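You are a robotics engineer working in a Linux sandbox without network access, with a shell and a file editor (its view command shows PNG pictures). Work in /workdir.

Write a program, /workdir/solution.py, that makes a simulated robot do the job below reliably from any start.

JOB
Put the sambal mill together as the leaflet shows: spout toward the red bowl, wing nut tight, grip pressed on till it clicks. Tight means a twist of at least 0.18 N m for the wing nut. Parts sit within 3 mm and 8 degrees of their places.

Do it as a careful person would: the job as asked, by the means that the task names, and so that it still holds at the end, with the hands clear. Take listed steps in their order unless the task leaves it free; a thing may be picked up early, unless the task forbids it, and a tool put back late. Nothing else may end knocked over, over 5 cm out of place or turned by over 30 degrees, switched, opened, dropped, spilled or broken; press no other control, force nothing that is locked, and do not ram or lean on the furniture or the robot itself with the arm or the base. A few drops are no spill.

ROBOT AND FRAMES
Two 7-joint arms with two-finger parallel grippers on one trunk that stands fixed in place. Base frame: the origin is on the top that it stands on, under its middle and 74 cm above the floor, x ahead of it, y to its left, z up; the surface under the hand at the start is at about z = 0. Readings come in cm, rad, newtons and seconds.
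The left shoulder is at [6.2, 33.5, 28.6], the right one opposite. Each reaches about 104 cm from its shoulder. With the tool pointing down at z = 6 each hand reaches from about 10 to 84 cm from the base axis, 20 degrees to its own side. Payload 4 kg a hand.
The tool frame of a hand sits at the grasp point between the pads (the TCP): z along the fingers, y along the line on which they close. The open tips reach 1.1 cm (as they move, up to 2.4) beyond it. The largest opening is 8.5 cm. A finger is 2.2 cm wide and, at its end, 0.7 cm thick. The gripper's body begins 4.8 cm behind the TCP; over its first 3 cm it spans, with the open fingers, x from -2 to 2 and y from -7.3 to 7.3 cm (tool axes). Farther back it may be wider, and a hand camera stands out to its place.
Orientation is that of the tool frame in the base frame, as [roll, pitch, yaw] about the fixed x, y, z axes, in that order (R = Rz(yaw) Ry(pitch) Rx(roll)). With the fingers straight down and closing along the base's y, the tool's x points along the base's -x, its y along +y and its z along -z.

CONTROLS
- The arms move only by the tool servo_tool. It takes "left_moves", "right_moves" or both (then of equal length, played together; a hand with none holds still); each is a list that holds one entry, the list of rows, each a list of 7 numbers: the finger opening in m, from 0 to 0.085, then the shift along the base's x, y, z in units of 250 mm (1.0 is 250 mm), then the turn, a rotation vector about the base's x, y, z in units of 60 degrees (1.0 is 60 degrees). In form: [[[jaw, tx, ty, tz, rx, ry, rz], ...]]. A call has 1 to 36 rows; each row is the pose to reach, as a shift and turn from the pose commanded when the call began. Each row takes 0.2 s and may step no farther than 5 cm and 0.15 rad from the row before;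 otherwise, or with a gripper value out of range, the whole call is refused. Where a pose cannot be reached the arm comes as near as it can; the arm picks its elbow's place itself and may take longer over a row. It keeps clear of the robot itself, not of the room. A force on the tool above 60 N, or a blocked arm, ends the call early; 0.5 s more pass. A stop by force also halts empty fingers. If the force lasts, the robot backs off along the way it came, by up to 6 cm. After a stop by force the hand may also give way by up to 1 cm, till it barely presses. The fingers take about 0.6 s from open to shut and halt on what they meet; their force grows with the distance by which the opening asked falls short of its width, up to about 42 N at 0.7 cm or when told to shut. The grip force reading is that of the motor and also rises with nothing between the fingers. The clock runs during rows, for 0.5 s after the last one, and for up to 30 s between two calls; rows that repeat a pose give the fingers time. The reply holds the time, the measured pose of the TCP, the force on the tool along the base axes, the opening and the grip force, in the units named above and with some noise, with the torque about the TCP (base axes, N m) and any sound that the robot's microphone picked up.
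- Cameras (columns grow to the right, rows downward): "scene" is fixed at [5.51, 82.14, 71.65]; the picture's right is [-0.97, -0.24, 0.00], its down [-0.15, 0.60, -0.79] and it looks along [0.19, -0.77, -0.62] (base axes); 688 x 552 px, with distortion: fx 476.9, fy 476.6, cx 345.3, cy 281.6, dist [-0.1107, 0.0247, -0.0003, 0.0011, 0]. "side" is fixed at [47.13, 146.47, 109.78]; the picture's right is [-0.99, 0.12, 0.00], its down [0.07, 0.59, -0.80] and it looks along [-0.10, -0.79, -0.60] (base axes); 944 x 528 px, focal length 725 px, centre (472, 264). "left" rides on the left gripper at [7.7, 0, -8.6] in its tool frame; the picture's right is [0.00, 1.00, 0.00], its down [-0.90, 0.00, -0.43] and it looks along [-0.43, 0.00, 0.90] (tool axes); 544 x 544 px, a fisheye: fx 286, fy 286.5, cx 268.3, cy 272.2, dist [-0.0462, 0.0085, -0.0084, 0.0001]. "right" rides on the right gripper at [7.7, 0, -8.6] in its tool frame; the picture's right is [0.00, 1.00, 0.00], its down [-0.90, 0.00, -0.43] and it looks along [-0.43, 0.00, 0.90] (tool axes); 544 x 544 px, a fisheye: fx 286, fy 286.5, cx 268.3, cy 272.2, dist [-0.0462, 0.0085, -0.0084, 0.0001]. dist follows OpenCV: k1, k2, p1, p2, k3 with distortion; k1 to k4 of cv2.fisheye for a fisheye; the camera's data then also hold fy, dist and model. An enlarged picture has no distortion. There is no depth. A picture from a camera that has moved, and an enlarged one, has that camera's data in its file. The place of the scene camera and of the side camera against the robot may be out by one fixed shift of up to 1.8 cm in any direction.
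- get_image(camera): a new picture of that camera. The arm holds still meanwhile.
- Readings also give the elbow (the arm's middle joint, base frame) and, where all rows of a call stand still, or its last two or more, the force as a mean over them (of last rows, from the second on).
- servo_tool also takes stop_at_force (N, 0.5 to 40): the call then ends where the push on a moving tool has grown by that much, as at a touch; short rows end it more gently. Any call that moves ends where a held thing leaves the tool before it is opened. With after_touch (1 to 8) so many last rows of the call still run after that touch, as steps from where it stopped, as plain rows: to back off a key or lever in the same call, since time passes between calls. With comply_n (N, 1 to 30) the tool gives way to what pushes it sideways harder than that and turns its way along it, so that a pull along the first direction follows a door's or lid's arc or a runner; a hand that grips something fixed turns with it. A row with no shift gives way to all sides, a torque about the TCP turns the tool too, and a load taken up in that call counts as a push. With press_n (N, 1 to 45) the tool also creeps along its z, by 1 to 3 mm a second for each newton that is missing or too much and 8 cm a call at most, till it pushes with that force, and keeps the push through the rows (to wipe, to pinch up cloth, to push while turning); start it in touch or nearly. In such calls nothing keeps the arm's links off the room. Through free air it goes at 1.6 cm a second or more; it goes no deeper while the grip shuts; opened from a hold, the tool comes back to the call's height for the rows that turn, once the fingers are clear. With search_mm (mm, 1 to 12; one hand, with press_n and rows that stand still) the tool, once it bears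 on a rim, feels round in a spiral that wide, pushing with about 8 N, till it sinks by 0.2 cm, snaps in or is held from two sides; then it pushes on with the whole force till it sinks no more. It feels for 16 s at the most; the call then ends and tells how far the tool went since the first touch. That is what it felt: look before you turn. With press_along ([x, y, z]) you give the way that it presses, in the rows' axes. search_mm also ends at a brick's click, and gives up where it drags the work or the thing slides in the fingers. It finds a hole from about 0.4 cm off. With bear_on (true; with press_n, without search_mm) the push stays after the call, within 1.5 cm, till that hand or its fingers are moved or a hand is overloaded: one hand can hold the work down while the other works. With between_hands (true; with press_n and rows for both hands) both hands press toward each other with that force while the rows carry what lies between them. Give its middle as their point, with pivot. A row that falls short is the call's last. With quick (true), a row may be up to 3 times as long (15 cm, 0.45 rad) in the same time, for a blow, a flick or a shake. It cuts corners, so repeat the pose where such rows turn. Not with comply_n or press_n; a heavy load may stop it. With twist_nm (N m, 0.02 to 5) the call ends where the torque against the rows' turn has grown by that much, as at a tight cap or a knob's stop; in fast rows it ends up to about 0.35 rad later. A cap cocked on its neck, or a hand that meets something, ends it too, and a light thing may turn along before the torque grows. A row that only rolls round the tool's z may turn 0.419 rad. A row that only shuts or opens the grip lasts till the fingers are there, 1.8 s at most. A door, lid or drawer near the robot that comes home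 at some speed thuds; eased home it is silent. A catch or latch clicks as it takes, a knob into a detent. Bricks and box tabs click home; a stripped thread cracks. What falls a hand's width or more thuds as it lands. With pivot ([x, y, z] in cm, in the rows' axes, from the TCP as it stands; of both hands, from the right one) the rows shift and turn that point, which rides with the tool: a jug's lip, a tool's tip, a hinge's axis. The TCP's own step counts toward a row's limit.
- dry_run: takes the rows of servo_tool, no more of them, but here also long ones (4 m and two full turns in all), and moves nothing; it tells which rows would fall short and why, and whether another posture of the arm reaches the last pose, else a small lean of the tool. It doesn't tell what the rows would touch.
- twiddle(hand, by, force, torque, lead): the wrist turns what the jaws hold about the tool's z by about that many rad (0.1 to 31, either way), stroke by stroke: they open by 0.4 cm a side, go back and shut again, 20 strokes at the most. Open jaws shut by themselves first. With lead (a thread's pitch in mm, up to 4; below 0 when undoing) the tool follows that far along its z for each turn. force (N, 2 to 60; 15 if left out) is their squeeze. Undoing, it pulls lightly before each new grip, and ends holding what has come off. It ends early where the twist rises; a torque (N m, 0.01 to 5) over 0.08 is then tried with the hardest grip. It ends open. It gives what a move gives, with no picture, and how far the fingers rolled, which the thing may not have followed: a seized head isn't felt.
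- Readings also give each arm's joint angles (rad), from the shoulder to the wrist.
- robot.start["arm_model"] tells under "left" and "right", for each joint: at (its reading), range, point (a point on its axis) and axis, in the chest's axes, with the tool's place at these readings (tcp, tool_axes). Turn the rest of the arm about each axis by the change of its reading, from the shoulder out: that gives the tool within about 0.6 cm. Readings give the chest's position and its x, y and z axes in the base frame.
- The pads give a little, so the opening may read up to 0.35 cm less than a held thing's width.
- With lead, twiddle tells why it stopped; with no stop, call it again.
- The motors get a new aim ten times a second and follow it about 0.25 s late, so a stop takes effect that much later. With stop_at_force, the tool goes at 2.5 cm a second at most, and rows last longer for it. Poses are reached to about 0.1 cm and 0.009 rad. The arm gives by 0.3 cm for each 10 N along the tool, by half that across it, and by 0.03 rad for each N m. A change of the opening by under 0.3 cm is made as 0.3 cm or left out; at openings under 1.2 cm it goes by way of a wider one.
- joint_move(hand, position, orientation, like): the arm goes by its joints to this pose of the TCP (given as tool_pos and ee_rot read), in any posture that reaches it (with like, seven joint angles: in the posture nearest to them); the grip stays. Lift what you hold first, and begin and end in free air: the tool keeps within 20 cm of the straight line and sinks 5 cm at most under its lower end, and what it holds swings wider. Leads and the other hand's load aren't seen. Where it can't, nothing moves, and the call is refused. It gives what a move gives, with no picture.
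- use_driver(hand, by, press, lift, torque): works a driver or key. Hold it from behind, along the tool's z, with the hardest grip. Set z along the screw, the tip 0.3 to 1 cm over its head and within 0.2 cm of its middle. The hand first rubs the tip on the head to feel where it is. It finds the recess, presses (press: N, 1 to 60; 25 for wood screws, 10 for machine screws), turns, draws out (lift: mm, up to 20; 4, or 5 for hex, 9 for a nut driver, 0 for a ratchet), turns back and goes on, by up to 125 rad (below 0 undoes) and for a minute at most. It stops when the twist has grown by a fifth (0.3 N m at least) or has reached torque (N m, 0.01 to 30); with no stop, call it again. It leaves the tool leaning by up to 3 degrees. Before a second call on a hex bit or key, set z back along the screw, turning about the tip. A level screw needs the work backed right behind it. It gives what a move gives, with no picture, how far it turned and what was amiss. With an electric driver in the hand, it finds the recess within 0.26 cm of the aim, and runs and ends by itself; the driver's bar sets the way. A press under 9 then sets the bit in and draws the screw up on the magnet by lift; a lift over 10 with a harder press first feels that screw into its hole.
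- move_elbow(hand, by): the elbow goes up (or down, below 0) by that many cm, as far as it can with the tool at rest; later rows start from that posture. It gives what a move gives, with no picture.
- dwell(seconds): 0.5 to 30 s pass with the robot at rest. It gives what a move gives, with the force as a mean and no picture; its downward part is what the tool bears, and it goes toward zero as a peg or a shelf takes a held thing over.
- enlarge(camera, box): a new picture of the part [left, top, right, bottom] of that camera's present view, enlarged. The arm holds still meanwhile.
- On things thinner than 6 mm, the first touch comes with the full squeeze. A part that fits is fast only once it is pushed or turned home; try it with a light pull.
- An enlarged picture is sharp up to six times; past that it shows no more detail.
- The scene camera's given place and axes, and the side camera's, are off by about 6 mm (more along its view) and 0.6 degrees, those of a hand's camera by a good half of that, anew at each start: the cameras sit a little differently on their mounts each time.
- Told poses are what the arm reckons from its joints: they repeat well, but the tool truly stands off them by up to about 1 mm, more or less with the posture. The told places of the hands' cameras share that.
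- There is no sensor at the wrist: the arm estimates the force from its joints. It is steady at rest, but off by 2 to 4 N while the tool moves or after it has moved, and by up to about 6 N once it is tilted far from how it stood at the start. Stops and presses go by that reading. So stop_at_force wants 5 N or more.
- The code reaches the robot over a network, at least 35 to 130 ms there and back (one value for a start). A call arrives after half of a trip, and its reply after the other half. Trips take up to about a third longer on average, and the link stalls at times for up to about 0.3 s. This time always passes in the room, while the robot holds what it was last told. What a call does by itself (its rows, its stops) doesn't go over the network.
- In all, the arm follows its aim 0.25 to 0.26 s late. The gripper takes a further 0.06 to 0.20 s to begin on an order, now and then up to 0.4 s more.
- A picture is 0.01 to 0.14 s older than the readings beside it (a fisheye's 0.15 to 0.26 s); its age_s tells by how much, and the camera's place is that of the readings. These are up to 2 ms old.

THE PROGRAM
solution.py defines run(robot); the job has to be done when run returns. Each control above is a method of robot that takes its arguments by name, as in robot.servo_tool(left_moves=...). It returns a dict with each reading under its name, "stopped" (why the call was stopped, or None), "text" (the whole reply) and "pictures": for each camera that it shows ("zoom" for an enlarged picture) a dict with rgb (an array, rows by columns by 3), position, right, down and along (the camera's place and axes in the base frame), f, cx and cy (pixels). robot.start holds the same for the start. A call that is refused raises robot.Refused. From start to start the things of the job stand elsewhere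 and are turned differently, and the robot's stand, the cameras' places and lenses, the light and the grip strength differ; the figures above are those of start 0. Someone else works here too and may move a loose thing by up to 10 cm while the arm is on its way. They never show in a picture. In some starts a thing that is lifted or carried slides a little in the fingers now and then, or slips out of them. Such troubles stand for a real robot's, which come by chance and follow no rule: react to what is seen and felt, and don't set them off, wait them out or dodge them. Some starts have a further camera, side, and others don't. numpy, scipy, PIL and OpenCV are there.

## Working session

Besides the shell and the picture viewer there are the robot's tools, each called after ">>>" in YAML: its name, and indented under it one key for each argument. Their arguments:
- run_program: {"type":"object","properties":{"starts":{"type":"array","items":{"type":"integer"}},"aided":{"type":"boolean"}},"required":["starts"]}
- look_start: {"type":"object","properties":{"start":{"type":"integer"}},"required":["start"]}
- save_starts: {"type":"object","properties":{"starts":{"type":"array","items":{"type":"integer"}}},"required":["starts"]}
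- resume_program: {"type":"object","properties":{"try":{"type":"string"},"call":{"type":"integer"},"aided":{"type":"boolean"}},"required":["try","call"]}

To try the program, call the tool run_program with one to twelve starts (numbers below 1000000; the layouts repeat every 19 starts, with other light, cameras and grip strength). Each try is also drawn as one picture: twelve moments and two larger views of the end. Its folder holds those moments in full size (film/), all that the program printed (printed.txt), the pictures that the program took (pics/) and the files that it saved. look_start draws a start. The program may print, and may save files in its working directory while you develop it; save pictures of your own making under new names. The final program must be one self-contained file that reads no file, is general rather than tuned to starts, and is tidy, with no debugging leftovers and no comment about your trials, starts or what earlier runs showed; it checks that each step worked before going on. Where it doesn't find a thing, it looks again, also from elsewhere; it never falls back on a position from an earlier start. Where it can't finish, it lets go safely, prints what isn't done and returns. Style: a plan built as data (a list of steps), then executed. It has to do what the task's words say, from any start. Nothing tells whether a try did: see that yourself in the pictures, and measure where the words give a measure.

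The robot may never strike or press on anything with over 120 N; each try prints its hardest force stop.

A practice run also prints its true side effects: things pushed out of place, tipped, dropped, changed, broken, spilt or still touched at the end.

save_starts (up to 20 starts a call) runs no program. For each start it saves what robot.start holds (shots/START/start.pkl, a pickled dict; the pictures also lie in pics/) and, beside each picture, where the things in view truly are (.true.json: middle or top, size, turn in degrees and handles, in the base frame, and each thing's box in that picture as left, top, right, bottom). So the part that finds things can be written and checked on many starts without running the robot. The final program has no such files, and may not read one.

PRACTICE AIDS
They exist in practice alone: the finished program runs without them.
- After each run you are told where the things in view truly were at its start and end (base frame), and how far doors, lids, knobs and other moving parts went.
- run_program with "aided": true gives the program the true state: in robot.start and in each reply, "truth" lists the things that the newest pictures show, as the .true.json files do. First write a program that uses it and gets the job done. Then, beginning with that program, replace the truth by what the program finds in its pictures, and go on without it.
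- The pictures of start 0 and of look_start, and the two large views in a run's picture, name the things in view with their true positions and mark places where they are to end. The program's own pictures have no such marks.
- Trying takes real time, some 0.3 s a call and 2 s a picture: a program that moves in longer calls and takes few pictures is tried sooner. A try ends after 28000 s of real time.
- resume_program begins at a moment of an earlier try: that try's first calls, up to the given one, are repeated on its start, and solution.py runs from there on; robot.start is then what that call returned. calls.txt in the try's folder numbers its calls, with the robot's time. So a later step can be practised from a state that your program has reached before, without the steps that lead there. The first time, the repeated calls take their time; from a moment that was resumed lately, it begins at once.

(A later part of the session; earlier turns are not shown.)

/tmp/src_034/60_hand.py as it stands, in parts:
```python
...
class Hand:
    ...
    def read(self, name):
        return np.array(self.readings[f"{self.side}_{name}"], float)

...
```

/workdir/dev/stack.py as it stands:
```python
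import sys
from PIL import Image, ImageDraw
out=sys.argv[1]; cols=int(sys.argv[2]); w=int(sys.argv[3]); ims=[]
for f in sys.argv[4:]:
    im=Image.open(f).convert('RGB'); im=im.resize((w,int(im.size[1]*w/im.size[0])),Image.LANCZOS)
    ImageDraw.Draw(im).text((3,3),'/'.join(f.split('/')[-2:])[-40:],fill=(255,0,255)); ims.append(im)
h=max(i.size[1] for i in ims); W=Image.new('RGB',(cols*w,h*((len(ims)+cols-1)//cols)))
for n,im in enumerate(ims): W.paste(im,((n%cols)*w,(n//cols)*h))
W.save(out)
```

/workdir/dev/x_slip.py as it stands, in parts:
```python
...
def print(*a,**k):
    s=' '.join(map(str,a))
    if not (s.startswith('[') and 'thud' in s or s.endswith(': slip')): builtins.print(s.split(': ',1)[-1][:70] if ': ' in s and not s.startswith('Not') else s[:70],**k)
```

>>> run_program:
  starts: [1007,1008,1009,1010,1011,1012,1013,1014,1015,1016,1017,1018]
  aided: false

```text
start 1007: the program ran to its end; ended at 1234 s after 590 calls; force stops 0; side effects: none; picture: runs/034_start1007/film.png
truly, at the start (base frame, cm): spouted pan middle [28.0, 28.4, 1.2], turned -167.0 degrees; lower burr middle [42.3, 17.4, 1.5], turned 106.0 degrees; brass spacer middle [18.4, -2.9, 1.9], turned -57.0 degrees; upper burr middle [34.2, -18.8, 4.7], turned 162.0 degrees; hopper middle [21.0, -29.3, 2.9], turned -156.0 degrees; crank middle [41.8, -24.9, 1.5], turned 89.0 degrees; nylon washer middle [21.5, -7.6, 2.1], turned -57.0 degrees; wing nut middle [17.8, 45.2, 1.0], turned -128.0 degrees; crank grip middle [16.9, 13.8, 2.9], turned 19.0 degrees; sambal bowl middle [29.0, 14.5, 2.1], turned 180.0 degrees; leaflet middle [59.7, 3.7, 13.3], turned -97.0 degrees; peg board middle [19.9, -5.2, 1.0], turned -57.0 degrees
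truly, at the end (base frame, cm): spouted pan middle [29.0, 4.9, 6.7], turned -90.0 degrees; lower burr middle [29.0, 3.0, 7.4], turned -89.0 degrees; brass spacer middle [29.0, 2.9, 8.9], turned -141.0 degrees; upper burr middle [29.0, 2.9, 13.9], turned -91.0 degrees; hopper middle [29.0, 2.8, 13.7], turned -159.0 degrees; crank middle [28.8, -2.0, 18.5], turned -92.0 degrees; nylon washer middle [29.1, 3.0, 19.0], turned -136.0 degrees; wing nut middle [29.0, 3.0, 20.5], turned 112.0 degrees; crank grip middle [28.6, -7.0, 20.9], turned -73.0 degrees; sealed chilli tub middle [45.0, -47.0, 4.0], turned -90.0 degrees; sealed shallot tub middle [45.0, 53.0, 4.0], turned -90.0 degrees
The wing nut bears a twist of 0.35 N m.
The mill is assembled.

start 1008: the program ran to its end; ended at 1158 s after 530 calls; force stops 0; side effects: none; picture: runs/034_start1008/film.png
truly, at the start (base frame, cm): spouted pan middle [38.4, 44.5, 1.2], turned -75.0 degrees; lower burr middle [21.5, 46.3, 1.5], turned 98.0 degrees; brass spacer middle [20.4, -2.6, 1.9], turned -90.0 degrees; upper burr middle [17.3, -30.0, 4.7], turned 86.0 degrees; hopper middle [34.4, -19.6, 2.9], turned 39.0 degrees; crank middle [10.9, -4.7, 1.5], turned -63.0 degrees; nylon washer middle [20.5, -8.2, 2.1], turned -90.0 degrees; wing nut middle [9.8, 41.2, 1.0], turned -63.0 degrees; crank grip middle [21.1, 57.8, 2.9], turned 84.0 degrees; leaflet middle [61.6, 15.1, 13.3], turned -87.0 degrees; sambal bowl middle [29.0, 24.5, 2.1], turned 180.0 degrees
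truly, at the end (base frame, cm): spouted pan middle [29.0, 14.9, 6.7], turned -91.0 degrees; lower burr middle [29.0, 13.0, 7.4], turned -37.0 degrees; brass spacer middle [29.0, 13.0, 8.9], turned -135.0 degrees; upper burr middle [29.0, 12.9, 13.9], turned 95.0 degrees; hopper middle [29.0, 12.9, 13.7], turned 37.0 degrees; crank middle [29.2, 8.0, 18.5], turned -87.0 degrees; nylon washer middle [29.1, 13.1, 19.0], turned 177.0 degrees; wing nut middle [29.0, 13.0, 20.5], turned 125.0 degrees; crank grip middle [29.5, 3.0, 20.9], turned -6.0 degrees; sealed chilli tub middle [45.0, -37.0, 4.0], turned -90.0 degrees; sealed shallot tub middle [45.0, 63.0, 4.0], turned -90.0 degrees
The wing nut bears a twist of 0.38 N m.
The mill is assembled.

start 1009: the program ran to its end; ended at 1110 s after 500 calls; force stops 0; side effects: none; picture: runs/034_start1009/film.png
truly, at the start (base frame, cm): spouted pan middle [43.2, 16.2, 1.2], turned -91.0 degrees; lower burr middle [34.8, 39.8, 1.5], turned -105.0 degrees; brass spacer middle [25.7, -13.8, 1.9], turned -104.0 degrees; upper burr middle [11.3, -24.7, 4.7], turned 89.0 degrees; hopper middle [43.0, -21.7, 2.9], turned 170.0 degrees; crank middle [11.2, 8.6, 1.5], turned -99.0 degrees; nylon washer middle [24.4, -19.2, 2.1], turned -104.0 degrees; wing nut middle [23.3, 25.7, 1.0], turned -118.0 degrees; crank grip middle [19.6, 40.4, 2.9], turned 141.0 degrees; sambal bowl middle [29.0, 14.5, 2.1], turned 180.0 degrees; leaflet middle [60.6, 0.5, 13.3], turned -91.0 degrees; peg board middle [25.1, -16.5, 1.0], turned -104.0 degrees; sealed chilli tub middle [45.0, -47.0, 4.0], turned -90.0 degrees
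truly, at the end (base frame, cm): spouted pan middle [28.9, 4.9, 6.7], turned -90.0 degrees; lower burr middle [29.0, 3.0, 7.4], turned 150.0 degrees; brass spacer middle [29.0, 3.0, 8.9], turned -124.0 degrees; upper burr middle [29.0, 3.0, 13.9], turned -90.0 degrees; hopper middle [29.1, 2.9, 13.7], turned -174.0 degrees; crank middle [29.0, -2.0, 18.5], turned -91.0 degrees; nylon washer middle [29.0, 3.1, 19.0], turned -125.0 degrees; wing nut middle [29.0, 3.0, 20.5], turned -116.0 degrees; crank grip middle [28.9, -7.0, 20.9], turned 51.0 degrees; sealed chilli tub middle [45.0, -47.0, 4.0], turned -90.0 degrees; sealed shallot tub middle [45.0, 53.0, 4.0], turned -90.0 degrees
pan on the boss, spout toward the bowl: the spouted pan is no longer where it was
The wing nut bears a twist of 0.47 N m.
The mill is assembled.

start 1010: the program ran to its end; ended at 1177 s after 530 calls; force stops 0; side effects: none; picture: runs/034_start1010/film.png
truly, at the start (base frame, cm): spouted pan middle [26.7, 25.4, 1.2], turned 157.0 degrees; lower burr middle [29.0, 9.5, 1.5], turned -7.0 degrees; brass spacer middle [3.2, -10.7, 1.9], turned -79.0 degrees; upper burr middle [-5.5, -25.7, 4.7], turned 102.0 degrees; hopper middle [24.9, -22.4, 2.9], turned 25.0 degrees; crank middle [37.3, -37.4, 1.5], turned 50.0 degrees; nylon washer middle [4.2, -16.2, 2.1], turned -79.0 degrees; wing nut middle [9.8, 9.2, 1.0], turned -68.0 degrees; crank grip middle [5.0, 22.9, 2.9], turned 14.0 degrees; leaflet middle [50.7, -7.4, 13.3], turned -87.0 degrees; sambal bowl middle [19.0, 9.5, 2.1], turned 180.0 degrees
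truly, at the end (base frame, cm): spouted pan middle [19.0, 0.0, 6.7], turned -90.0 degrees; lower burr middle [19.0, -2.0, 7.4], turned 33.0 degrees; brass spacer middle [19.0, -2.0, 8.9], turned -46.0 degrees; upper burr middle [19.0, -2.0, 13.9], turned 89.0 degrees; hopper middle [19.0, -2.1, 13.7], turned 80.0 degrees; crank middle [18.9, -7.0, 18.5], turned -92.0 degrees; nylon washer middle [19.1, -1.9, 19.0], turned 173.0 degrees; wing nut middle [19.0, -2.0, 20.5], turned -124.0 degrees; crank grip middle [18.7, -12.0, 20.9], turned 12.0 degrees; sealed shallot tub middle [35.0, 48.0, 4.0], turned -90.0 degrees; sealed chilli tub middle [35.0, -52.0, 4.0], turned -90.0 degrees
hopper on the upper burr: the hopper is no longer where it was
The wing nut bears a twist of 0.35 N m.
The mill is assembled.

start 1011: the program ran to its end; ended at 1359 s after 623 calls; force stops 0; side effects: none; picture: runs/034_start1011/film.png
truly, at the start (base frame, cm): spouted pan middle [37.7, 39.6, 1.2], turned -176.0 degrees; lower burr middle [12.2, 19.7, 1.5], turned -10.0 degrees; brass spacer middle [21.9, -5.7, 1.9], turned -71.0 degrees; upper burr middle [13.3, 8.7, 4.7], turned -158.0 degrees; hopper middle [51.1, -16.8, 2.9], turned -5.0 degrees; crank middle [21.9, -19.8, 1.5], turned -175.0 degrees; nylon washer middle [23.7, -11.0, 2.1], turned -71.0 degrees; wing nut middle [41.7, 28.5, 1.0], turned -133.0 degrees; crank grip middle [11.3, 60.0, 2.9], turned 24.0 degrees; leaflet middle [60.6, 16.7, 13.3], turned -90.0 degrees; sealed shallot tub middle [45.0, 63.0, 4.0], turned -90.0 degrees; sambal bowl middle [29.0, 24.5, 2.1], turned 180.0 degrees
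truly, at the end (base frame, cm): spouted pan middle [29.1, 15.0, 6.7], turned -90.0 degrees; lower burr middle [29.0, 13.0, 7.4], turned 90.0 degrees; brass spacer middle [29.0, 13.0, 8.9], turned 178.0 degrees; upper burr middle [29.1, 13.0, 13.9], turned -91.0 degrees; hopper middle [29.0, 13.0, 13.7], turned 40.0 degrees; crank middle [28.9, 8.0, 18.5], turned -92.0 degrees; nylon washer middle [29.1, 13.0, 19.0], turned 160.0 degrees; wing nut middle [29.0, 13.0, 20.5], turned -46.0 degrees; crank grip middle [28.7, 3.0, 20.9], turned -66.0 degrees; sealed chilli tub middle [45.0, -37.0, 4.0], turned -90.0 degrees; sealed shallot tub middle [45.0, 63.0, 4.0], turned -90.0 degrees
pan on the boss, spout toward the bowl: the spouted pan is not properly in the fingers
crank on the upper burr's hexagon: the crank is not properly in the fingers
The wing nut bears a twist of 0.35 N m.
The mill is assembled.

start 1012: the program ran to its end; ended at 1109 s after 500 calls; force stops 0; side effects: none; picture: runs/034_start1012/film.png
truly, at the start (base frame, cm): spouted pan middle [25.5, 24.0, 1.2], turned -78.0 degrees; lower burr middle [9.4, 4.7, 1.5], turned -87.0 degrees; brass spacer middle [12.2, -17.1, 1.9], turned -101.0 degrees; upper burr middle [-0.5, -13.9, 4.7], turned -154.0 degrees; hopper middle [30.4, -29.6, 2.9], turned 23.0 degrees; crank middle [30.8, -16.1, 1.5], turned 167.0 degrees; nylon washer middle [11.1, -22.6, 2.1], turned -101.0 degrees; wing nut middle [11.3, 12.5, 1.0], turned -27.0 degrees; crank grip middle [12.7, 25.8, 2.9], turned 4.0 degrees; sambal bowl middle [24.0, 9.5, 2.1], turned 180.0 degrees; leaflet middle [55.1, -14.0, 13.3], turned -94.0 degrees
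truly, at the end (base frame, cm): spouted pan middle [24.0, -0.1, 6.7], turned -90.0 degrees; lower burr middle [24.0, -2.0, 7.4], turned -152.0 degrees; brass spacer middle [24.0, -2.0, 8.9], turned -113.0 degrees; upper burr middle [24.0, -2.1, 13.9], turned -91.0 degrees; hopper middle [24.0, -2.1, 13.7], turned 20.0 degrees; crank middle [23.8, -7.0, 18.5], turned -93.0 degrees; nylon washer middle [24.0, -1.9, 19.0], turned 167.0 degrees; wing nut middle [24.0, -2.0, 20.5], turned -124.0 degrees; crank grip middle [23.6, -12.0, 20.9], turned -45.0 degrees; sealed shallot tub middle [40.0, 48.0, 4.0], turned -90.0 degrees; sealed chilli tub middle [40.0, -52.0, 4.0], turned -90.0 degrees
The wing nut bears a twist of 0.44 N m.
The mill is assembled.

start 1013: the program ran to its end; ended at 1214 s after 558 calls; force stops 0; side effects: none; picture: runs/034_start1013/film.png
truly, at the start (base frame, cm): spouted pan middle [35.0, 40.6, 1.2], turned 150.0 degrees; lower burr middle [5.6, 20.5, 1.5], turned -98.0 degrees; brass spacer middle [16.5, -6.2, 1.9], turned -58.0 degrees; upper burr middle [40.3, 2.4, 4.7], turned -147.0 degrees; hopper middle [42.4, -19.4, 2.9], turned -69.0 degrees; crank middle [21.4, 5.3, 1.5], turned -88.0 degrees; nylon washer middle [19.5, -11.0, 2.1], turned -58.0 degrees; wing nut middle [15.9, 44.4, 1.0], turned -154.0 degrees; crank grip middle [16.0, 12.4, 2.9], turned 17.0 degrees; peg board middle [18.0, -8.6, 1.0], turned -58.0 degrees; leaflet middle [60.9, 10.3, 13.3], turned -89.0 degrees
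truly, at the end (base frame, cm): spouted pan middle [29.0, 9.9, 6.7], turned -91.0 degrees; lower burr middle [29.0, 8.0, 7.4], turned -93.0 degrees; brass spacer middle [29.0, 8.0, 8.9], turned -173.0 degrees; upper burr middle [29.0, 8.0, 13.9], turned -91.0 degrees; hopper middle [29.0, 7.9, 13.7], turned -39.0 degrees; crank middle [28.9, 3.0, 18.5], turned -92.0 degrees; nylon washer middle [29.1, 8.0, 19.0], turned 169.0 degrees; wing nut middle [29.0, 8.0, 20.5], turned 131.0 degrees; crank grip middle [28.7, -2.0, 20.9], turned -74.0 degrees; sealed chilli tub middle [45.0, -42.0, 4.0], turned -90.0 degrees; sealed shallot tub middle [45.0, 58.0, 4.0], turned -90.0 degrees
pan on the boss, spout toward the bowl: the spouted pan is no longer where it was
The wing nut bears a twist of 0.39 N m.
The mill is assembled.

start 1014: the program ran to its end; ended at 1302 s after 555 calls; force stops 0; side effects: none; picture: runs/034_start1014/film.png
truly, at the start (base frame, cm): spouted pan middle [46.3, 52.7, 1.2], turned 61.0 degrees; lower burr middle [10.3, 48.6, 1.5], turned 164.0 degrees; brass spacer middle [24.1, 9.3, 1.9], turned -115.0 degrees; upper burr middle [7.0, 11.6, 4.7], turned 24.0 degrees; hopper middle [36.2, 8.4, 2.9], turned 176.0 degrees; crank middle [12.8, -7.7, 1.5], turned 163.0 degrees; nylon washer middle [21.8, 4.2, 2.1], turned -115.0 degrees; wing nut middle [34.8, 54.6, 1.0], turned 94.0 degrees; crank grip middle [18.3, 56.5, 2.9], turned 68.0 degrees; leaflet middle [58.5, 16.6, 13.3], turned -78.0 degrees; sambal bowl middle [29.0, 34.5, 2.1], turned 180.0 degrees
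truly, at the end (base frame, cm): spouted pan middle [29.0, 25.0, 6.7], turned -90.0 degrees; lower burr middle [29.0, 23.0, 7.4], turned 31.0 degrees; brass spacer middle [29.0, 23.0, 8.9], turned -106.0 degrees; upper burr middle [29.0, 23.0, 13.9], turned 87.0 degrees; hopper middle [29.0, 23.1, 13.7], turned 178.0 degrees; crank middle [28.7, 18.0, 18.5], turned -94.0 degrees; nylon washer middle [29.1, 23.1, 19.0], turned 176.0 degrees; wing nut middle [29.0, 23.0, 20.5], turned 24.0 degrees; crank grip middle [28.4, 13.0, 20.9], turned -29.0 degrees; sealed chilli tub middle [45.0, -27.0, 4.0], turned -90.0 degrees; sambal bowl middle [29.0, 34.5, 2.1], turned 180.0 degrees
wing nut started on the thread: the wing nut is no longer where it was
The wing nut bears a twist of 0.55 N m.
The mill is assembled.

start 1015: the program ran to its end; ended at 1231 s after 542 calls; force stops 0; side effects: none; picture: runs/034_start1015/film.png
truly, at the start (base frame, cm): spouted pan middle [25.6, 29.5, 1.2], turned 40.0 degrees; lower burr middle [17.4, 13.7, 1.5], turned -170.0 degrees; brass spacer middle [15.3, -7.7, 1.9], turned -98.0 degrees; upper burr middle [45.4, -34.8, 4.7], turned -68.0 degrees; hopper middle [44.3, -21.4, 2.9], turned 177.0 degrees; crank middle [20.2, -30.6, 1.5], turned -99.0 degrees; nylon washer middle [14.5, -13.2, 2.1], turned -98.0 degrees; wing nut middle [30.1, 46.1, 1.0], turned -52.0 degrees; crank grip middle [0.0, 14.9, 2.9], turned 110.0 degrees; leaflet middle [51.5, 15.2, 13.3], turned -75.0 degrees; sambal bowl middle [29.0, 14.5, 2.1], turned 180.0 degrees; peg board middle [14.9, -10.4, 1.0], turned -98.0 degrees
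truly, at the end (base frame, cm): spouted pan middle [29.0, 4.9, 6.7], turned -91.0 degrees; lower burr middle [29.0, 3.0, 7.4], turned 149.0 degrees; brass spacer middle [29.1, 2.9, 8.9], turned -31.0 degrees; upper burr middle [29.0, 3.0, 13.9], turned -31.0 degrees; hopper middle [28.9, 2.9, 13.7], turned -169.0 degrees; crank middle [28.9, -2.0, 18.5], turned -91.0 degrees; nylon washer middle [29.1, 3.0, 19.0], turned 178.0 degrees; wing nut middle [29.0, 3.0, 20.5], turned 124.0 degrees; crank grip middle [28.8, -7.0, 20.9], turned 22.0 degrees; sealed chilli tub middle [45.0, -47.0, 4.0], turned -90.0 degrees; sealed shallot tub middle [45.0, 53.0, 4.0], turned -90.0 degrees
pan on the boss, spout toward the bowl: the spouted pan is no longer where it was
The wing nut bears a twist of 0.37 N m.
The mill is assembled.

start 1016: the program ran to its end; ended at 1582 s after 746 calls; force stops 0; side effects: none; picture: runs/034_start1016/film.png
truly, at the start (base frame, cm): spouted pan middle [35.6, 50.3, 1.2], turned -26.0 degrees; lower burr middle [32.8, 26.1, 1.5], turned 16.0 degrees; brass spacer middle [10.6, 11.4, 1.9], turned -100.0 degrees; upper burr middle [28.5, 35.0, 4.7], turned 172.0 degrees; hopper middle [21.7, 3.6, 2.9], turned -62.0 degrees; crank middle [-3.3, 17.8, 1.5], turned -112.0 degrees; nylon washer middle [9.6, 5.9, 2.1], turned -100.0 degrees; wing nut middle [17.9, 54.1, 1.0], turned 105.0 degrees; crank grip middle [5.5, 68.5, 2.9], turned 19.0 degrees; leaflet middle [48.2, 18.6, 13.3], turned -90.0 degrees
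truly, at the end (base frame, cm): spouted pan middle [19.1, 24.9, 6.7], turned -90.0 degrees; lower burr middle [19.0, 23.0, 7.4], turned -91.0 degrees; brass spacer middle [19.0, 23.0, 8.9], turned -157.0 degrees; upper burr middle [19.0, 22.9, 13.9], turned 88.0 degrees; hopper middle [19.0, 22.9, 13.7], turned -64.0 degrees; crank middle [18.7, 18.0, 18.5], turned -93.0 degrees; nylon washer middle [19.1, 23.0, 19.0], turned 176.0 degrees; wing nut middle [19.0, 23.0, 20.5], turned 35.0 degrees; crank grip middle [18.4, 13.0, 20.9], turned -88.0 degrees; sealed chilli tub middle [35.0, -27.0, 4.0], turned -90.0 degrees
lower burr on the boss: the left arm was stopped: stopped (left hand): the held thing left the tool; the commanded pose is now the measured one
wing nut started on the thread: the wing nut is not properly in the fingers
wing nut started on the thread: the left arm was stopped: stopped (left hand): the held thing left the tool; the commanded pose is now the measured one
The wing nut bears a twist of 0.40 N m.
grip on the crank's pin: the left arm was stopped: stopped (left hand): the held thing left the tool; the commanded pose is now the measured one
grip on the crank's pin: the left arm was stopped: stopped (left hand): the held thing left the tool; the commanded pose is now the measured one
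The mill is assembled.

start 1017: the program ran to its end; ended at 1164 s after 528 calls; force stops 0; side effects: none; picture: runs/034_start1017/film.png
truly, at the start (base frame, cm): spouted pan middle [35.5, 30.0, 1.2], turned 97.0 degrees; lower burr middle [41.3, 6.2, 1.5], turned 67.0 degrees; brass spacer middle [17.9, -1.4, 1.9], turned -84.0 degrees; upper burr middle [41.9, -9.2, 4.7], turned -73.0 degrees; hopper middle [32.4, -26.9, 2.9], turned 90.0 degrees; crank middle [10.9, -18.9, 1.5], turned -116.0 degrees; nylon washer middle [18.5, -7.0, 2.1], turned -84.0 degrees; wing nut middle [4.1, 23.3, 1.0], turned -48.0 degrees; crank grip middle [17.2, 4.8, 2.9], turned -11.0 degrees; leaflet middle [59.1, -4.3, 13.3], turned -88.0 degrees; sambal bowl middle [29.0, 14.5, 2.1], turned 180.0 degrees; sealed chilli tub middle [45.0, -47.0, 4.0], turned -90.0 degrees
truly, at the end (base frame, cm): spouted pan middle [29.0, 5.0, 6.7], turned -90.0 degrees; lower burr middle [29.0, 3.0, 7.4], turned -149.0 degrees; brass spacer middle [29.0, 3.0, 8.9], turned -165.0 degrees; upper burr middle [29.0, 3.0, 13.9], turned -32.0 degrees; hopper middle [29.0, 2.9, 13.7], turned 88.0 degrees; crank middle [28.8, -2.0, 18.5], turned -92.0 degrees; nylon washer middle [29.1, 3.1, 19.0], turned 177.0 degrees; wing nut middle [29.0, 3.0, 20.5], turned -130.0 degrees; crank grip middle [28.6, -7.0, 20.9], turned -105.0 degrees; sealed chilli tub middle [45.0, -47.0, 4.0], turned -90.0 degrees; sealed shallot tub middle [45.0, 53.0, 4.0], turned -90.0 degrees
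The wing nut bears a twist of 0.39 N m.
The mill is assembled.

start 1018: the program ran to its end; ended at 1579 s after 536 calls; force stops 0; side effects: none; picture: runs/034_start1018/film.png
truly, at the start (base frame, cm): spouted pan middle [36.1, 18.2, 1.2], turned -89.0 degrees; lower burr middle [12.3, -4.8, 1.5], turned -85.0 degrees; brass spacer middle [20.5, -14.5, 1.9], turned -81.0 degrees; upper burr middle [9.9, -23.0, 4.7], turned 180.0 degrees; hopper middle [38.2, -36.2, 2.9], turned 37.0 degrees; crank middle [16.8, -43.4, 1.5], turned -166.0 degrees; nylon washer middle [21.4, -20.0, 2.1], turned -81.0 degrees; wing nut middle [9.7, 15.3, 1.0], turned 149.0 degrees; crank grip middle [8.2, 2.9, 2.9], turned -148.0 degrees; leaflet middle [55.1, -3.6, 13.3], turned -90.0 degrees; sambal bowl middle [24.0, 9.5, 2.1], turned 180.0 degrees; sealed chilli tub middle [40.0, -52.0, 4.0], turned -90.0 degrees
truly, at the end (base frame, cm): spouted pan middle [24.0, -0.1, 6.7], turned -90.0 degrees; lower burr middle [24.0, -2.0, 7.4], turned 154.0 degrees; brass spacer middle [24.0, -2.0, 8.9], turned -71.0 degrees; upper burr middle [24.0, -2.0, 13.9], turned -142.0 degrees; hopper middle [24.0, -2.2, 13.7], turned 158.0 degrees; crank middle [24.7, -7.0, 18.2], turned -82.0 degrees; nylon washer middle [21.4, -20.0, 2.1], turned -81.0 degrees; wing nut middle [9.7, 15.3, 1.0], turned 149.0 degrees; crank grip middle [8.2, 2.9, 2.9], turned -148.0 degrees; sealed shallot tub middle [40.0, 48.0, 4.0], turned -90.0 degrees; sealed chilli tub middle [40.0, -52.0, 4.0], turned -90.0 degrees
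crank on the upper burr's hexagon: the crank is not to be seen on its seat
crank on the upper burr's hexagon: the crank is nowhere to be seen
crank on the upper burr's hexagon: the crank is nowhere to be seen
crank on the upper burr's hexagon: the crank is nowhere to be seen
Not done: crank on the upper burr's hexagon; nylon washer on the crank; wing nut started on the thread; wing nut tight; grip on the crank's pin; grip pressed home
```

```bash
cd /workdir; ls runs/034_start1018 | head; ls runs/034_start1018/pics | grep png | tr '\n' ' ' | cut -c1-3500; echo; sed -n 300,345p runs/034_start1018/calls.txt | cut -c1-160
```

```text
calls.txt
film
film.png
pics
printed.txt
solution.py
000_left.png 000_right.png 000_scene.png 000_side.png 002_left.png 004_right.png 010_zoom.png 011_left.png 015_zoom.png 016_left.png 020_zoom.png 021_left.png 027_zoom.png 028_right.png 032_zoom.png 033_right.png 037_zoom.png 038_right.png 044_zoom.png 045_zoom.png 050_zoom.png 055_zoom.png 056_zoom.png 062_zoom.png 067_zoom.png 068_zoom.png 074_zoom.png 079_zoom.png 084_zoom.png 090_zoom.png 092_zoom.png 095_zoom.png 097_zoom.png 114_zoom.png 115_zoom.png 117_zoom.png 118_zoom.png 124_zoom.png 125_zoom.png 129_zoom.png 130_zoom.png 138_zoom.png 141_zoom.png 143_zoom.png 145_zoom.png 160_zoom.png 162_zoom.png 165_zoom.png 167_zoom.png 178_zoom.png 179_zoom.png 181_zoom.png 182_zoom.png 188_zoom.png 189_zoom.png 192_zoom.png 193_zoom.png 198_zoom.png 201_zoom.png 203_zoom.png 205_zoom.png 214_zoom.png 215_zoom.png 218_zoom.png 219_zoom.png 223_zoom.png 224_zoom.png 227_zoom.png 228_zoom.png 235_zoom.png 237_zoom.png 239_zoom.png 241_zoom.png 251_zoom.png 252_zoom.png 254_zoom.png 255_zoom.png 259_zoom.png 260_zoom.png 264_zoom.png 265_zoom.png 270_zoom.png 272_zoom.png 274_zoom.png 276_zoom.png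 288_zoom.png 289_zoom.png 291_zoom.png 292_zoom.png 299_zoom.png 300_zoom.png 303_zoom.png 304_zoom.png 311_zoom.png 313_zoom.png 315_zoom.png 318_zoom.png 327_zoom.png 328_zoom.png 329_zoom.png 330_zoom.png 332_zoom.png 333_zoom.png 340_zoom.png 341_zoom.png 345_zoom.png 346_zoom.png 351_zoom.png 352_zoom.png 356_zoom.png 357_zoom.png 361_zoom.png 362_zoom.png 366_zoom.png 371_zoom.png 375_right.png 379_right.png 384_left.png 388_left.png 392_left.png 396_right.png 400_left.png 405_right.png 409_left.png 413_right.png 417_right.png 422_right.png 426_right.png 430_left.png 434_zoom.png 439_zoom.png 443_right.png 447_right.png 451_left.png 455_left.png 460_left.png 464_right.png 468_left.png 472_left.png 476_right.png 481_right.png 485_right.png 489_right.png 493_right.png 497_left.png 502_left.png 508_left.png 512_zoom.png 516_zoom.png 521_right.png 525_right.png 529_left.png 533_left.png 538_left.png 543_right.png 548_left.png 552_right.png 556_left.png 560_right.png 564_right.png 569_right.png 575_right.png 579_left.png 583_left.png 587_right.png 

300 783.2 s servo_tool
301 783.3 s enlarge
302 783.4 s enlarge
303 785.5 s servo_tool
304 818.6 s joint_move
305 819.8 s dwell
306 819.9 s enlarge
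307 820.0 s enlarge
308 822.2 s servo_tool
309 827.1 s joint_move
310 828.2 s dwell
311 828.3 s enlarge
312 828.4 s enlarge
313 829.9 s servo_tool
314 833.8 s joint_move
315 835.0 s dwell
316 835.1 s enlarge
317 835.2 s enlarge
318 839.6 s joint_move
319 852.5 s joint_move
320 853.6 s dwell
321 853.7 s enlarge
322 876.8 s joint_move
323 884.5 s joint_move
324 885.6 s dwell
325 885.7 s enlarge
326 902.9 s joint_move
327 906.1 s joint_move
328 907.2 s dwell
329 907.3 s get_image
330 909.7 s joint_move
331 910.6 s joint_move
332 911.7 s dwell
333 911.9 s get_image
334 919.2 s joint_move
335 922.2 s joint_move
336 923.3 s dwell
337 923.4 s get_image
338 925.7 s joint_move
339 928.9 s joint_move
340 930.0 s dwell
341 930.1 s get_image
342 932.2 s joint_move
343 941.8 s joint_move
344 942.9 s dwell
345 943.0 s get_image
```

View /workdir/runs/034_start1018/film.png

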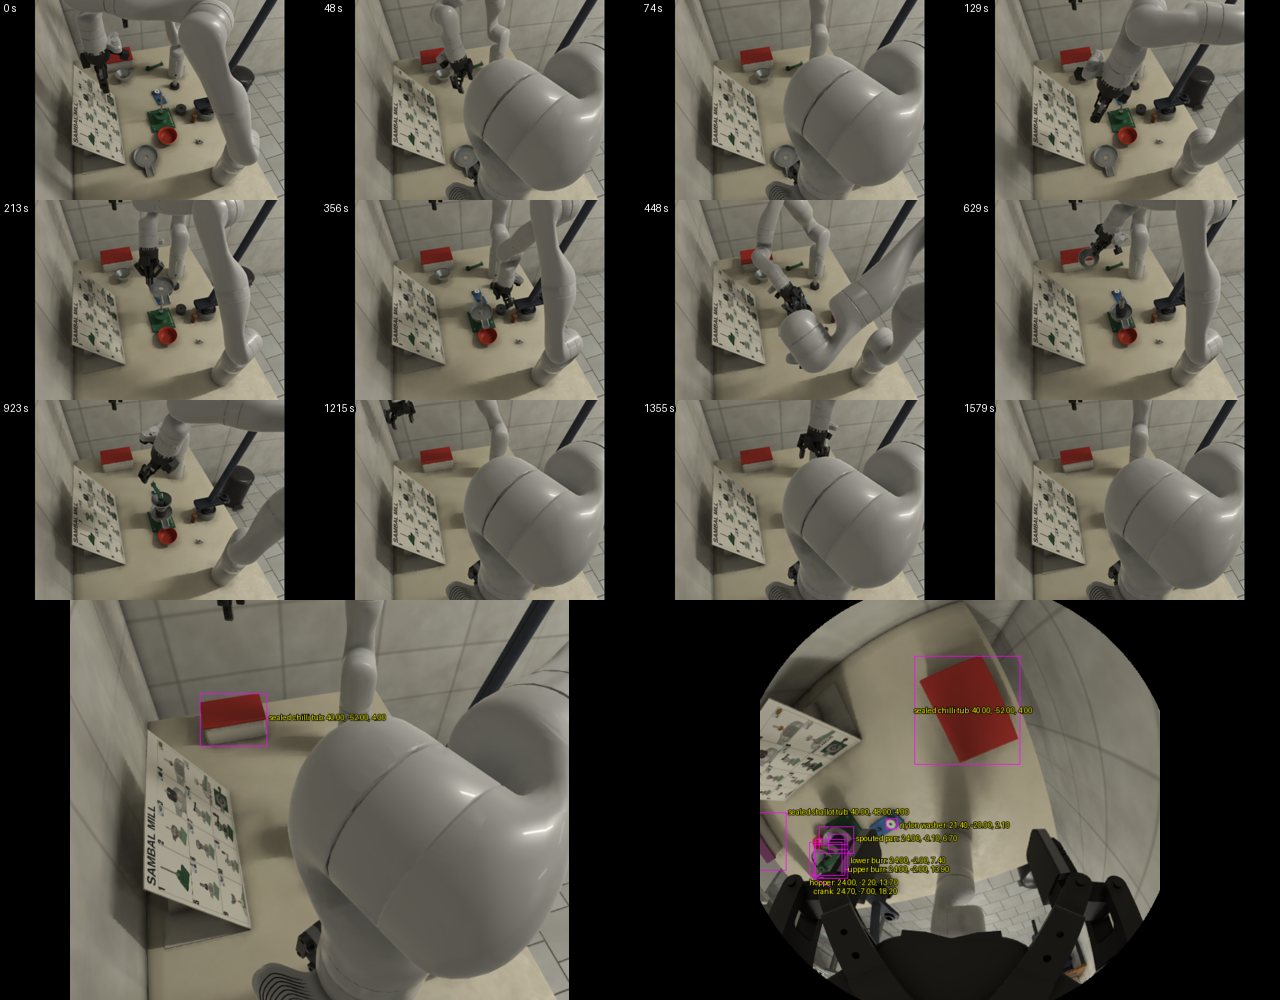

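```bash
cd /workdir/runs/034_start1018/pics; python ../../../dev/stack.py /tmp/a.png 4 370 340_zoom.png 341_zoom.png 345_zoom.png 346_zoom.png 351_zoom.png 352_zoom.png 356_zoom.png 357_zoom.png 361_zoom.png 362_zoom.png 366_zoom.png 371_zoom.png; cat 345_zoom.json | head -c 700; cat ../../../dev/offline.py | head -60
```

```text
{"position": [23.49, 11.38, 30.73], "right": [0.9992, 0.0389, 0.0104], "down": [0.0122, -0.5378, 0.843], "along": [0.0384, -0.8422, -0.5378], "f": 899.3, "cx": 285.6, "cy": 356.5, "age_s": 0.221}import glob,json,sys
for f in sorted(glob.glob('/workdir/src/*.py')): exec(open(f).read())
exec(open('/workdir/dev/common.py').read())
class FakeRobot:
    class Refused(Exception): pass
    def __init__(s,n): s.start=pickle.load(open(f'/workdir/shots/{n}/start.pkl','rb'))
def truth_of(n):
    T={}
    for f in glob.glob(f'/workdir/shots/{n}/pics/*.true.json'):
        for t in json.load(open(f))['things']: T[t['name']]=t
    T.update(pickle.load(open(f'/workdir/surv/{n%19}.pkl','rb'))['truth'])
    return T
import base64,zlib
def load_state(run,k):
    st=pickle.loads(zlib.decompress(base64.b64decode(open(f'/workdir/runs/{run}/state_{k}.txt').read()))); n=int(run.split('start')[1])
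    r=FakeRobot(n%19); r.start.update({k:v for k,v in st['start'].items() if k!='pictures'}); c=Cell(r); fill_from_truth(c,truth_of(n%19)); by={t.name:t for t in PARTS+TUBS+[MILL,BOWL,PEG_BOARD,LEAFLET]}
    c.places={by[k]:v for k,v in st['places'].items()}; c.mounted=[by[k] for k in st['mounted']]
    def swing(h,j,tool=None):
        t=h.arm.posture(j)[2]; h.readings.update({f'{h.side}_joint angles':j,f'{h.side}_tool_pos':t[:3,3],f'{h.side}_ee_rot':Rotation.from_matrix(t[:3,:3]).as_euler('xyz')})
    Hand.swing=swing
    return c
def survey_set(n):
    d=pickle.load(open(f'/workdir/surv/{n}.pkl','rb')); c=Cell(FakeRobot(n)); views=[]
    for h,f in zip(c.hands,d['fix']): h.lens.fix=f
    for data,right,bl in d['views']:
        v=View(data,c.hands[int(right)].lens,8.5); v.blockers=bl; views.append(v)
    return c,views,d
```

View /tmp/a.png

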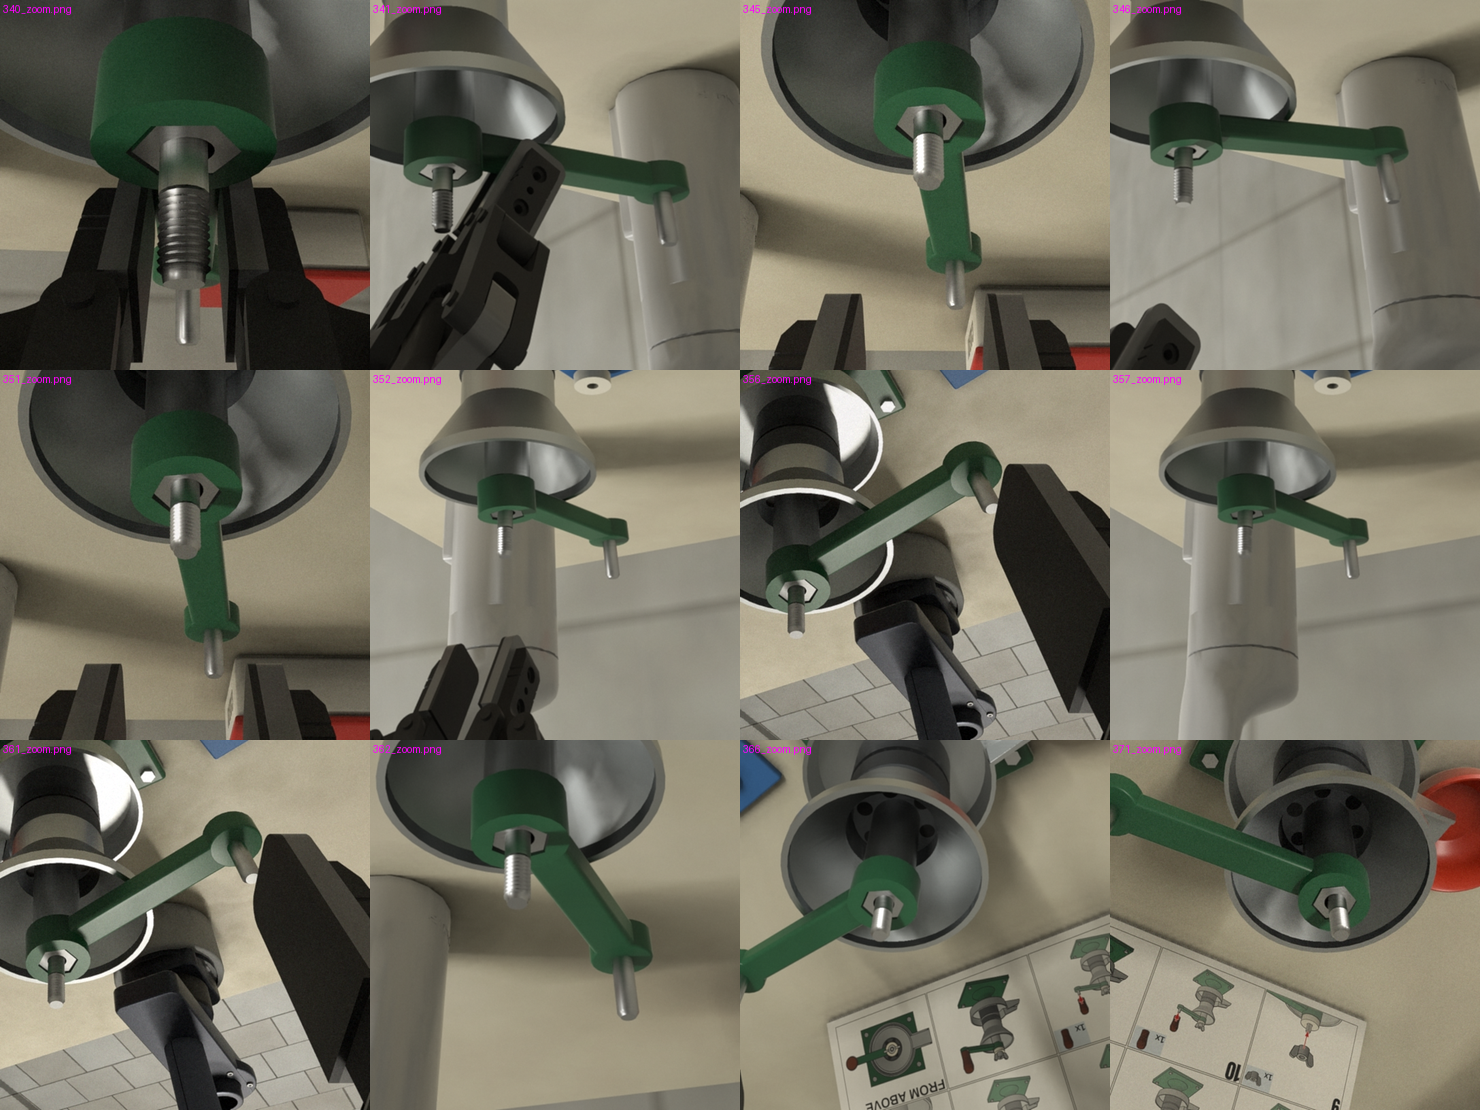

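```bash
cd /workdir; python - <<'E'
import re,glob,collections,numpy as np
by=collections.defaultdict(list)
for d in sorted(glob.glob('runs/02[89]_*')+glob.glob('runs/03[013]_*')):
    try: L=open(d+'/log.txt').read()
    except FileNotFoundError: continue
    for m in re.finditer(r'fit inspect (.*?) \[(.*?)\] \[(.*?)\] sup (\S+)',L):
        by[m.group(1)].append((float(m.group(4)),d[5:],m.group(2),m.group(3)))
for k,v in by.items():
    s=np.array([x[0] for x in v]); print(k,len(v),'min %.2f p10 %.2f med %.2f'%(s.min(),np.percentile(s,10),np.median(s)), [f'{x[0]}@{x[1]}' for x in sorted(v)[:5]])
print()
for x in sorted(by['crank'])[:22]: print(x)
E
cat dev/common.py | head -40
```

```text
spouted pan 49 min 0.55 p10 0.63 med 0.76 ['0.55@028_start62', '0.6@028_start28', '0.61@031_start68', '0.62@033_start98', '0.63@028_start59']
lower burr 45 min 0.62 p10 0.69 med 0.76 ['0.62@030_start70', '0.63@033_start97', '0.64@031_start89', '0.64@033_start108', '0.69@028_start59']
brass spacer 45 min 0.52 p10 0.63 med 0.84 ['0.52@033_start103', '0.53@030_start67', '0.6@028_start1', '0.62@028_start28', '0.63@030_start75']
upper burr 45 min 0.51 p10 0.60 med 0.77 ['0.51@033_start105', '0.55@028_start64', '0.56@031_start71', '0.6@028_start59', '0.6@028_start62']
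hopper 45 min 0.51 p10 0.68 med 0.82 ['0.51@028_start66', '0.59@033_start96', '0.6@028_start54', '0.62@033_start97', '0.66@031_start82']
crank 48 min 0.40 p10 0.53 med 0.73 ['0.4@031_start68', '0.4@031_start82', '0.41@031_start69', '0.44@033_start102', '0.47@028_start64']
nylon washer 45 min 0.70 p10 0.75 med 0.89 ['0.7@033_start106', '0.71@033_start105', '0.73@028_start65', '0.74@031_start91', '0.75@033_start110']
wing nut 45 min 0.49 p10 0.64 med 0.73 ['0.49@031_start89', '0.62@033_start103', '0.63@033_start110', '0.64@030_start71', '0.64@033_start105']
crank grip 91 min 0.60 p10 0.78 med 0.90 ['0.6@033_start110', '0.65@033_start105', '0.68@033_start105', '0.69@028_start59', '0.73@030_start80']

(0.4, '031_start68', ' 0.04 -0.18  0.02', ' 1.9 -0.2 -2.8')
(0.4, '031_start82', '-0.23 -0.14  0.13', '-1.8 10.  -3.2')
(0.41, '031_start69', '-0.02 -0.13  0.07', ' 0.3 -0.5  5.1')
(0.44, '033_start102', '-0.1  -0.17  0.11', '-0.7  2.9 -2.1')
(0.47, '028_start64', '-0.16 -0.23  0.1 ', '-0.6  2.8 -0.6')
(0.55, '033_start96', ' 0.04 -0.08  0.14', '-0.8 -1.2 -2.3')
(0.56, '030_start68', '-0.   -0.23  0.04', '5.6 0.7 0.1')
(0.57, '030_start79', '-0.03 -0.06  0.07', '0.8 0.3 0.4')
(0.61, '031_start75', '-0.11 -0.14  0.2 ', ' 3.1 -1.  -1. ')
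(0.63, '031_start82', '-0.05 -0.02  0.15', ' 4.   3.4 -4.1')
(0.63, '033_start105', '-0.09 -0.25  0.07', ' 3.6  2.5 -0.3')
(0.65, '031_start68', '-0.01  0.07  0.21', ' 5.   1.4 -2.4')
(0.67, '028_start1', '-0.11 -0.05  0.21', '4.7 2.2 0.2')
(0.68, '031_start79', '-0.07  0.01  0.17', ' 5.1  2.4 -5.2')
(0.69, '030_start80', ' 0.1  -0.05  0.17', ' 4.2 -1.4  0.7')
(0.7, '031_start87', '-0.06  0.04  0.09', '5.1 0.5 0.6')
(0.71, '028_start54', ' 0.05 -0.1   0.14', ' 5.1 -1.4  1.1')
(0.71, '030_start70', ' 0.07 -0.01  0.11', ' 4.2 -0.6 -0.1')
(0.71, '033_start106', '-0.02  0.04  0.21', ' 1.1 -0.3 -0.1')
(0.72, '028_start66', '-0.04 -0.04  0.05', ' 5.1 -0.2  0.6')
(0.72, '031_start71', '-0.04 -0.02  0.11', ' 2.2 -4.1 -1.5')
(0.72, '033_start110', ' 0.21  0.1  -0.04', ' 3.7 -1.  -0.3')
import pickle, time
np.set_printoptions(precision=2,suppress=True,linewidth=170)
def true_pose(t):
    y=t['yaw']*DEG; c=np.array([*t['centre'][:2],t['foot_top_z'][0]]); d=np.array([np.cos(y),np.sin(y),0])
    if t['name']=='spouted pan': return frame(c+1.73*d,y+np.pi)
    if t['name']=='crank': return frame(c-4.8*d,y)
    return frame(c,y)
def fill_from_truth(cell,T):
    b=T['sambal bowl']; yaw=(b['yaw']-180)*DEG
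    mill=frame((*b['centre'][:2],0),yaw)@frame((0,-11.5,0)); cell.places[MILL]=mill; cell.places[BOWL]=frame((*b['centre'][:2],0))
    for p in PARTS:
        if p.name in T: cell.places[p]=true_pose(T[p.name])
    if SPACER in cell.places and WASHER in cell.places:
        a,b=cell.places[SPACER][:3,3],cell.places[WASHER][:3,3]; cell.places[PEG_BOARD]=frame((a+b)/2*(1,1,0),np.arctan2(*(b-a)[1::-1]))
    cell.fixtures+=[wall(apply(mill,(45.,0,0)),-mill[:3,0]),wall(apply(mill,(0,-80.,0)),mill[:3,1])]+[box(mill@frame((16,y,0)),(-11,-8,0),(11,8,8)) for y in(50,-50)]
    t=T['leaflet'] if 'leaflet' in T else None
    if not t: cell.fixtures+=room_round(mill,find_leaflet([h.view(cell.robot.start['pictures'][h.side]) for h in cell.hands],mill)); return
    t=t; s=np.array(t['size']); lf=frame(t['centre'],t['yaw']*DEG)
    cell.fixtures+=[box(lf,(-21,-9.65+k*4,-13.3),(21,9.65,-13.3+min(26.5,(k+1)*8))) for k in range(4)]
```

```bash
cd /workdir; ls start0 start0/pics; python dev/stack.py /tmp/a.png 2 740 start0/pics/000_scene.png start0/pics/000_side.png start0/pics/000_left.png start0/pics/000_right.png
```

```text
start0:
pics

start0/pics:
000_left.json
000_left.png
000_right.json
000_right.png
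000_scene.json
000_scene.png
000_side.json
000_side.png
```

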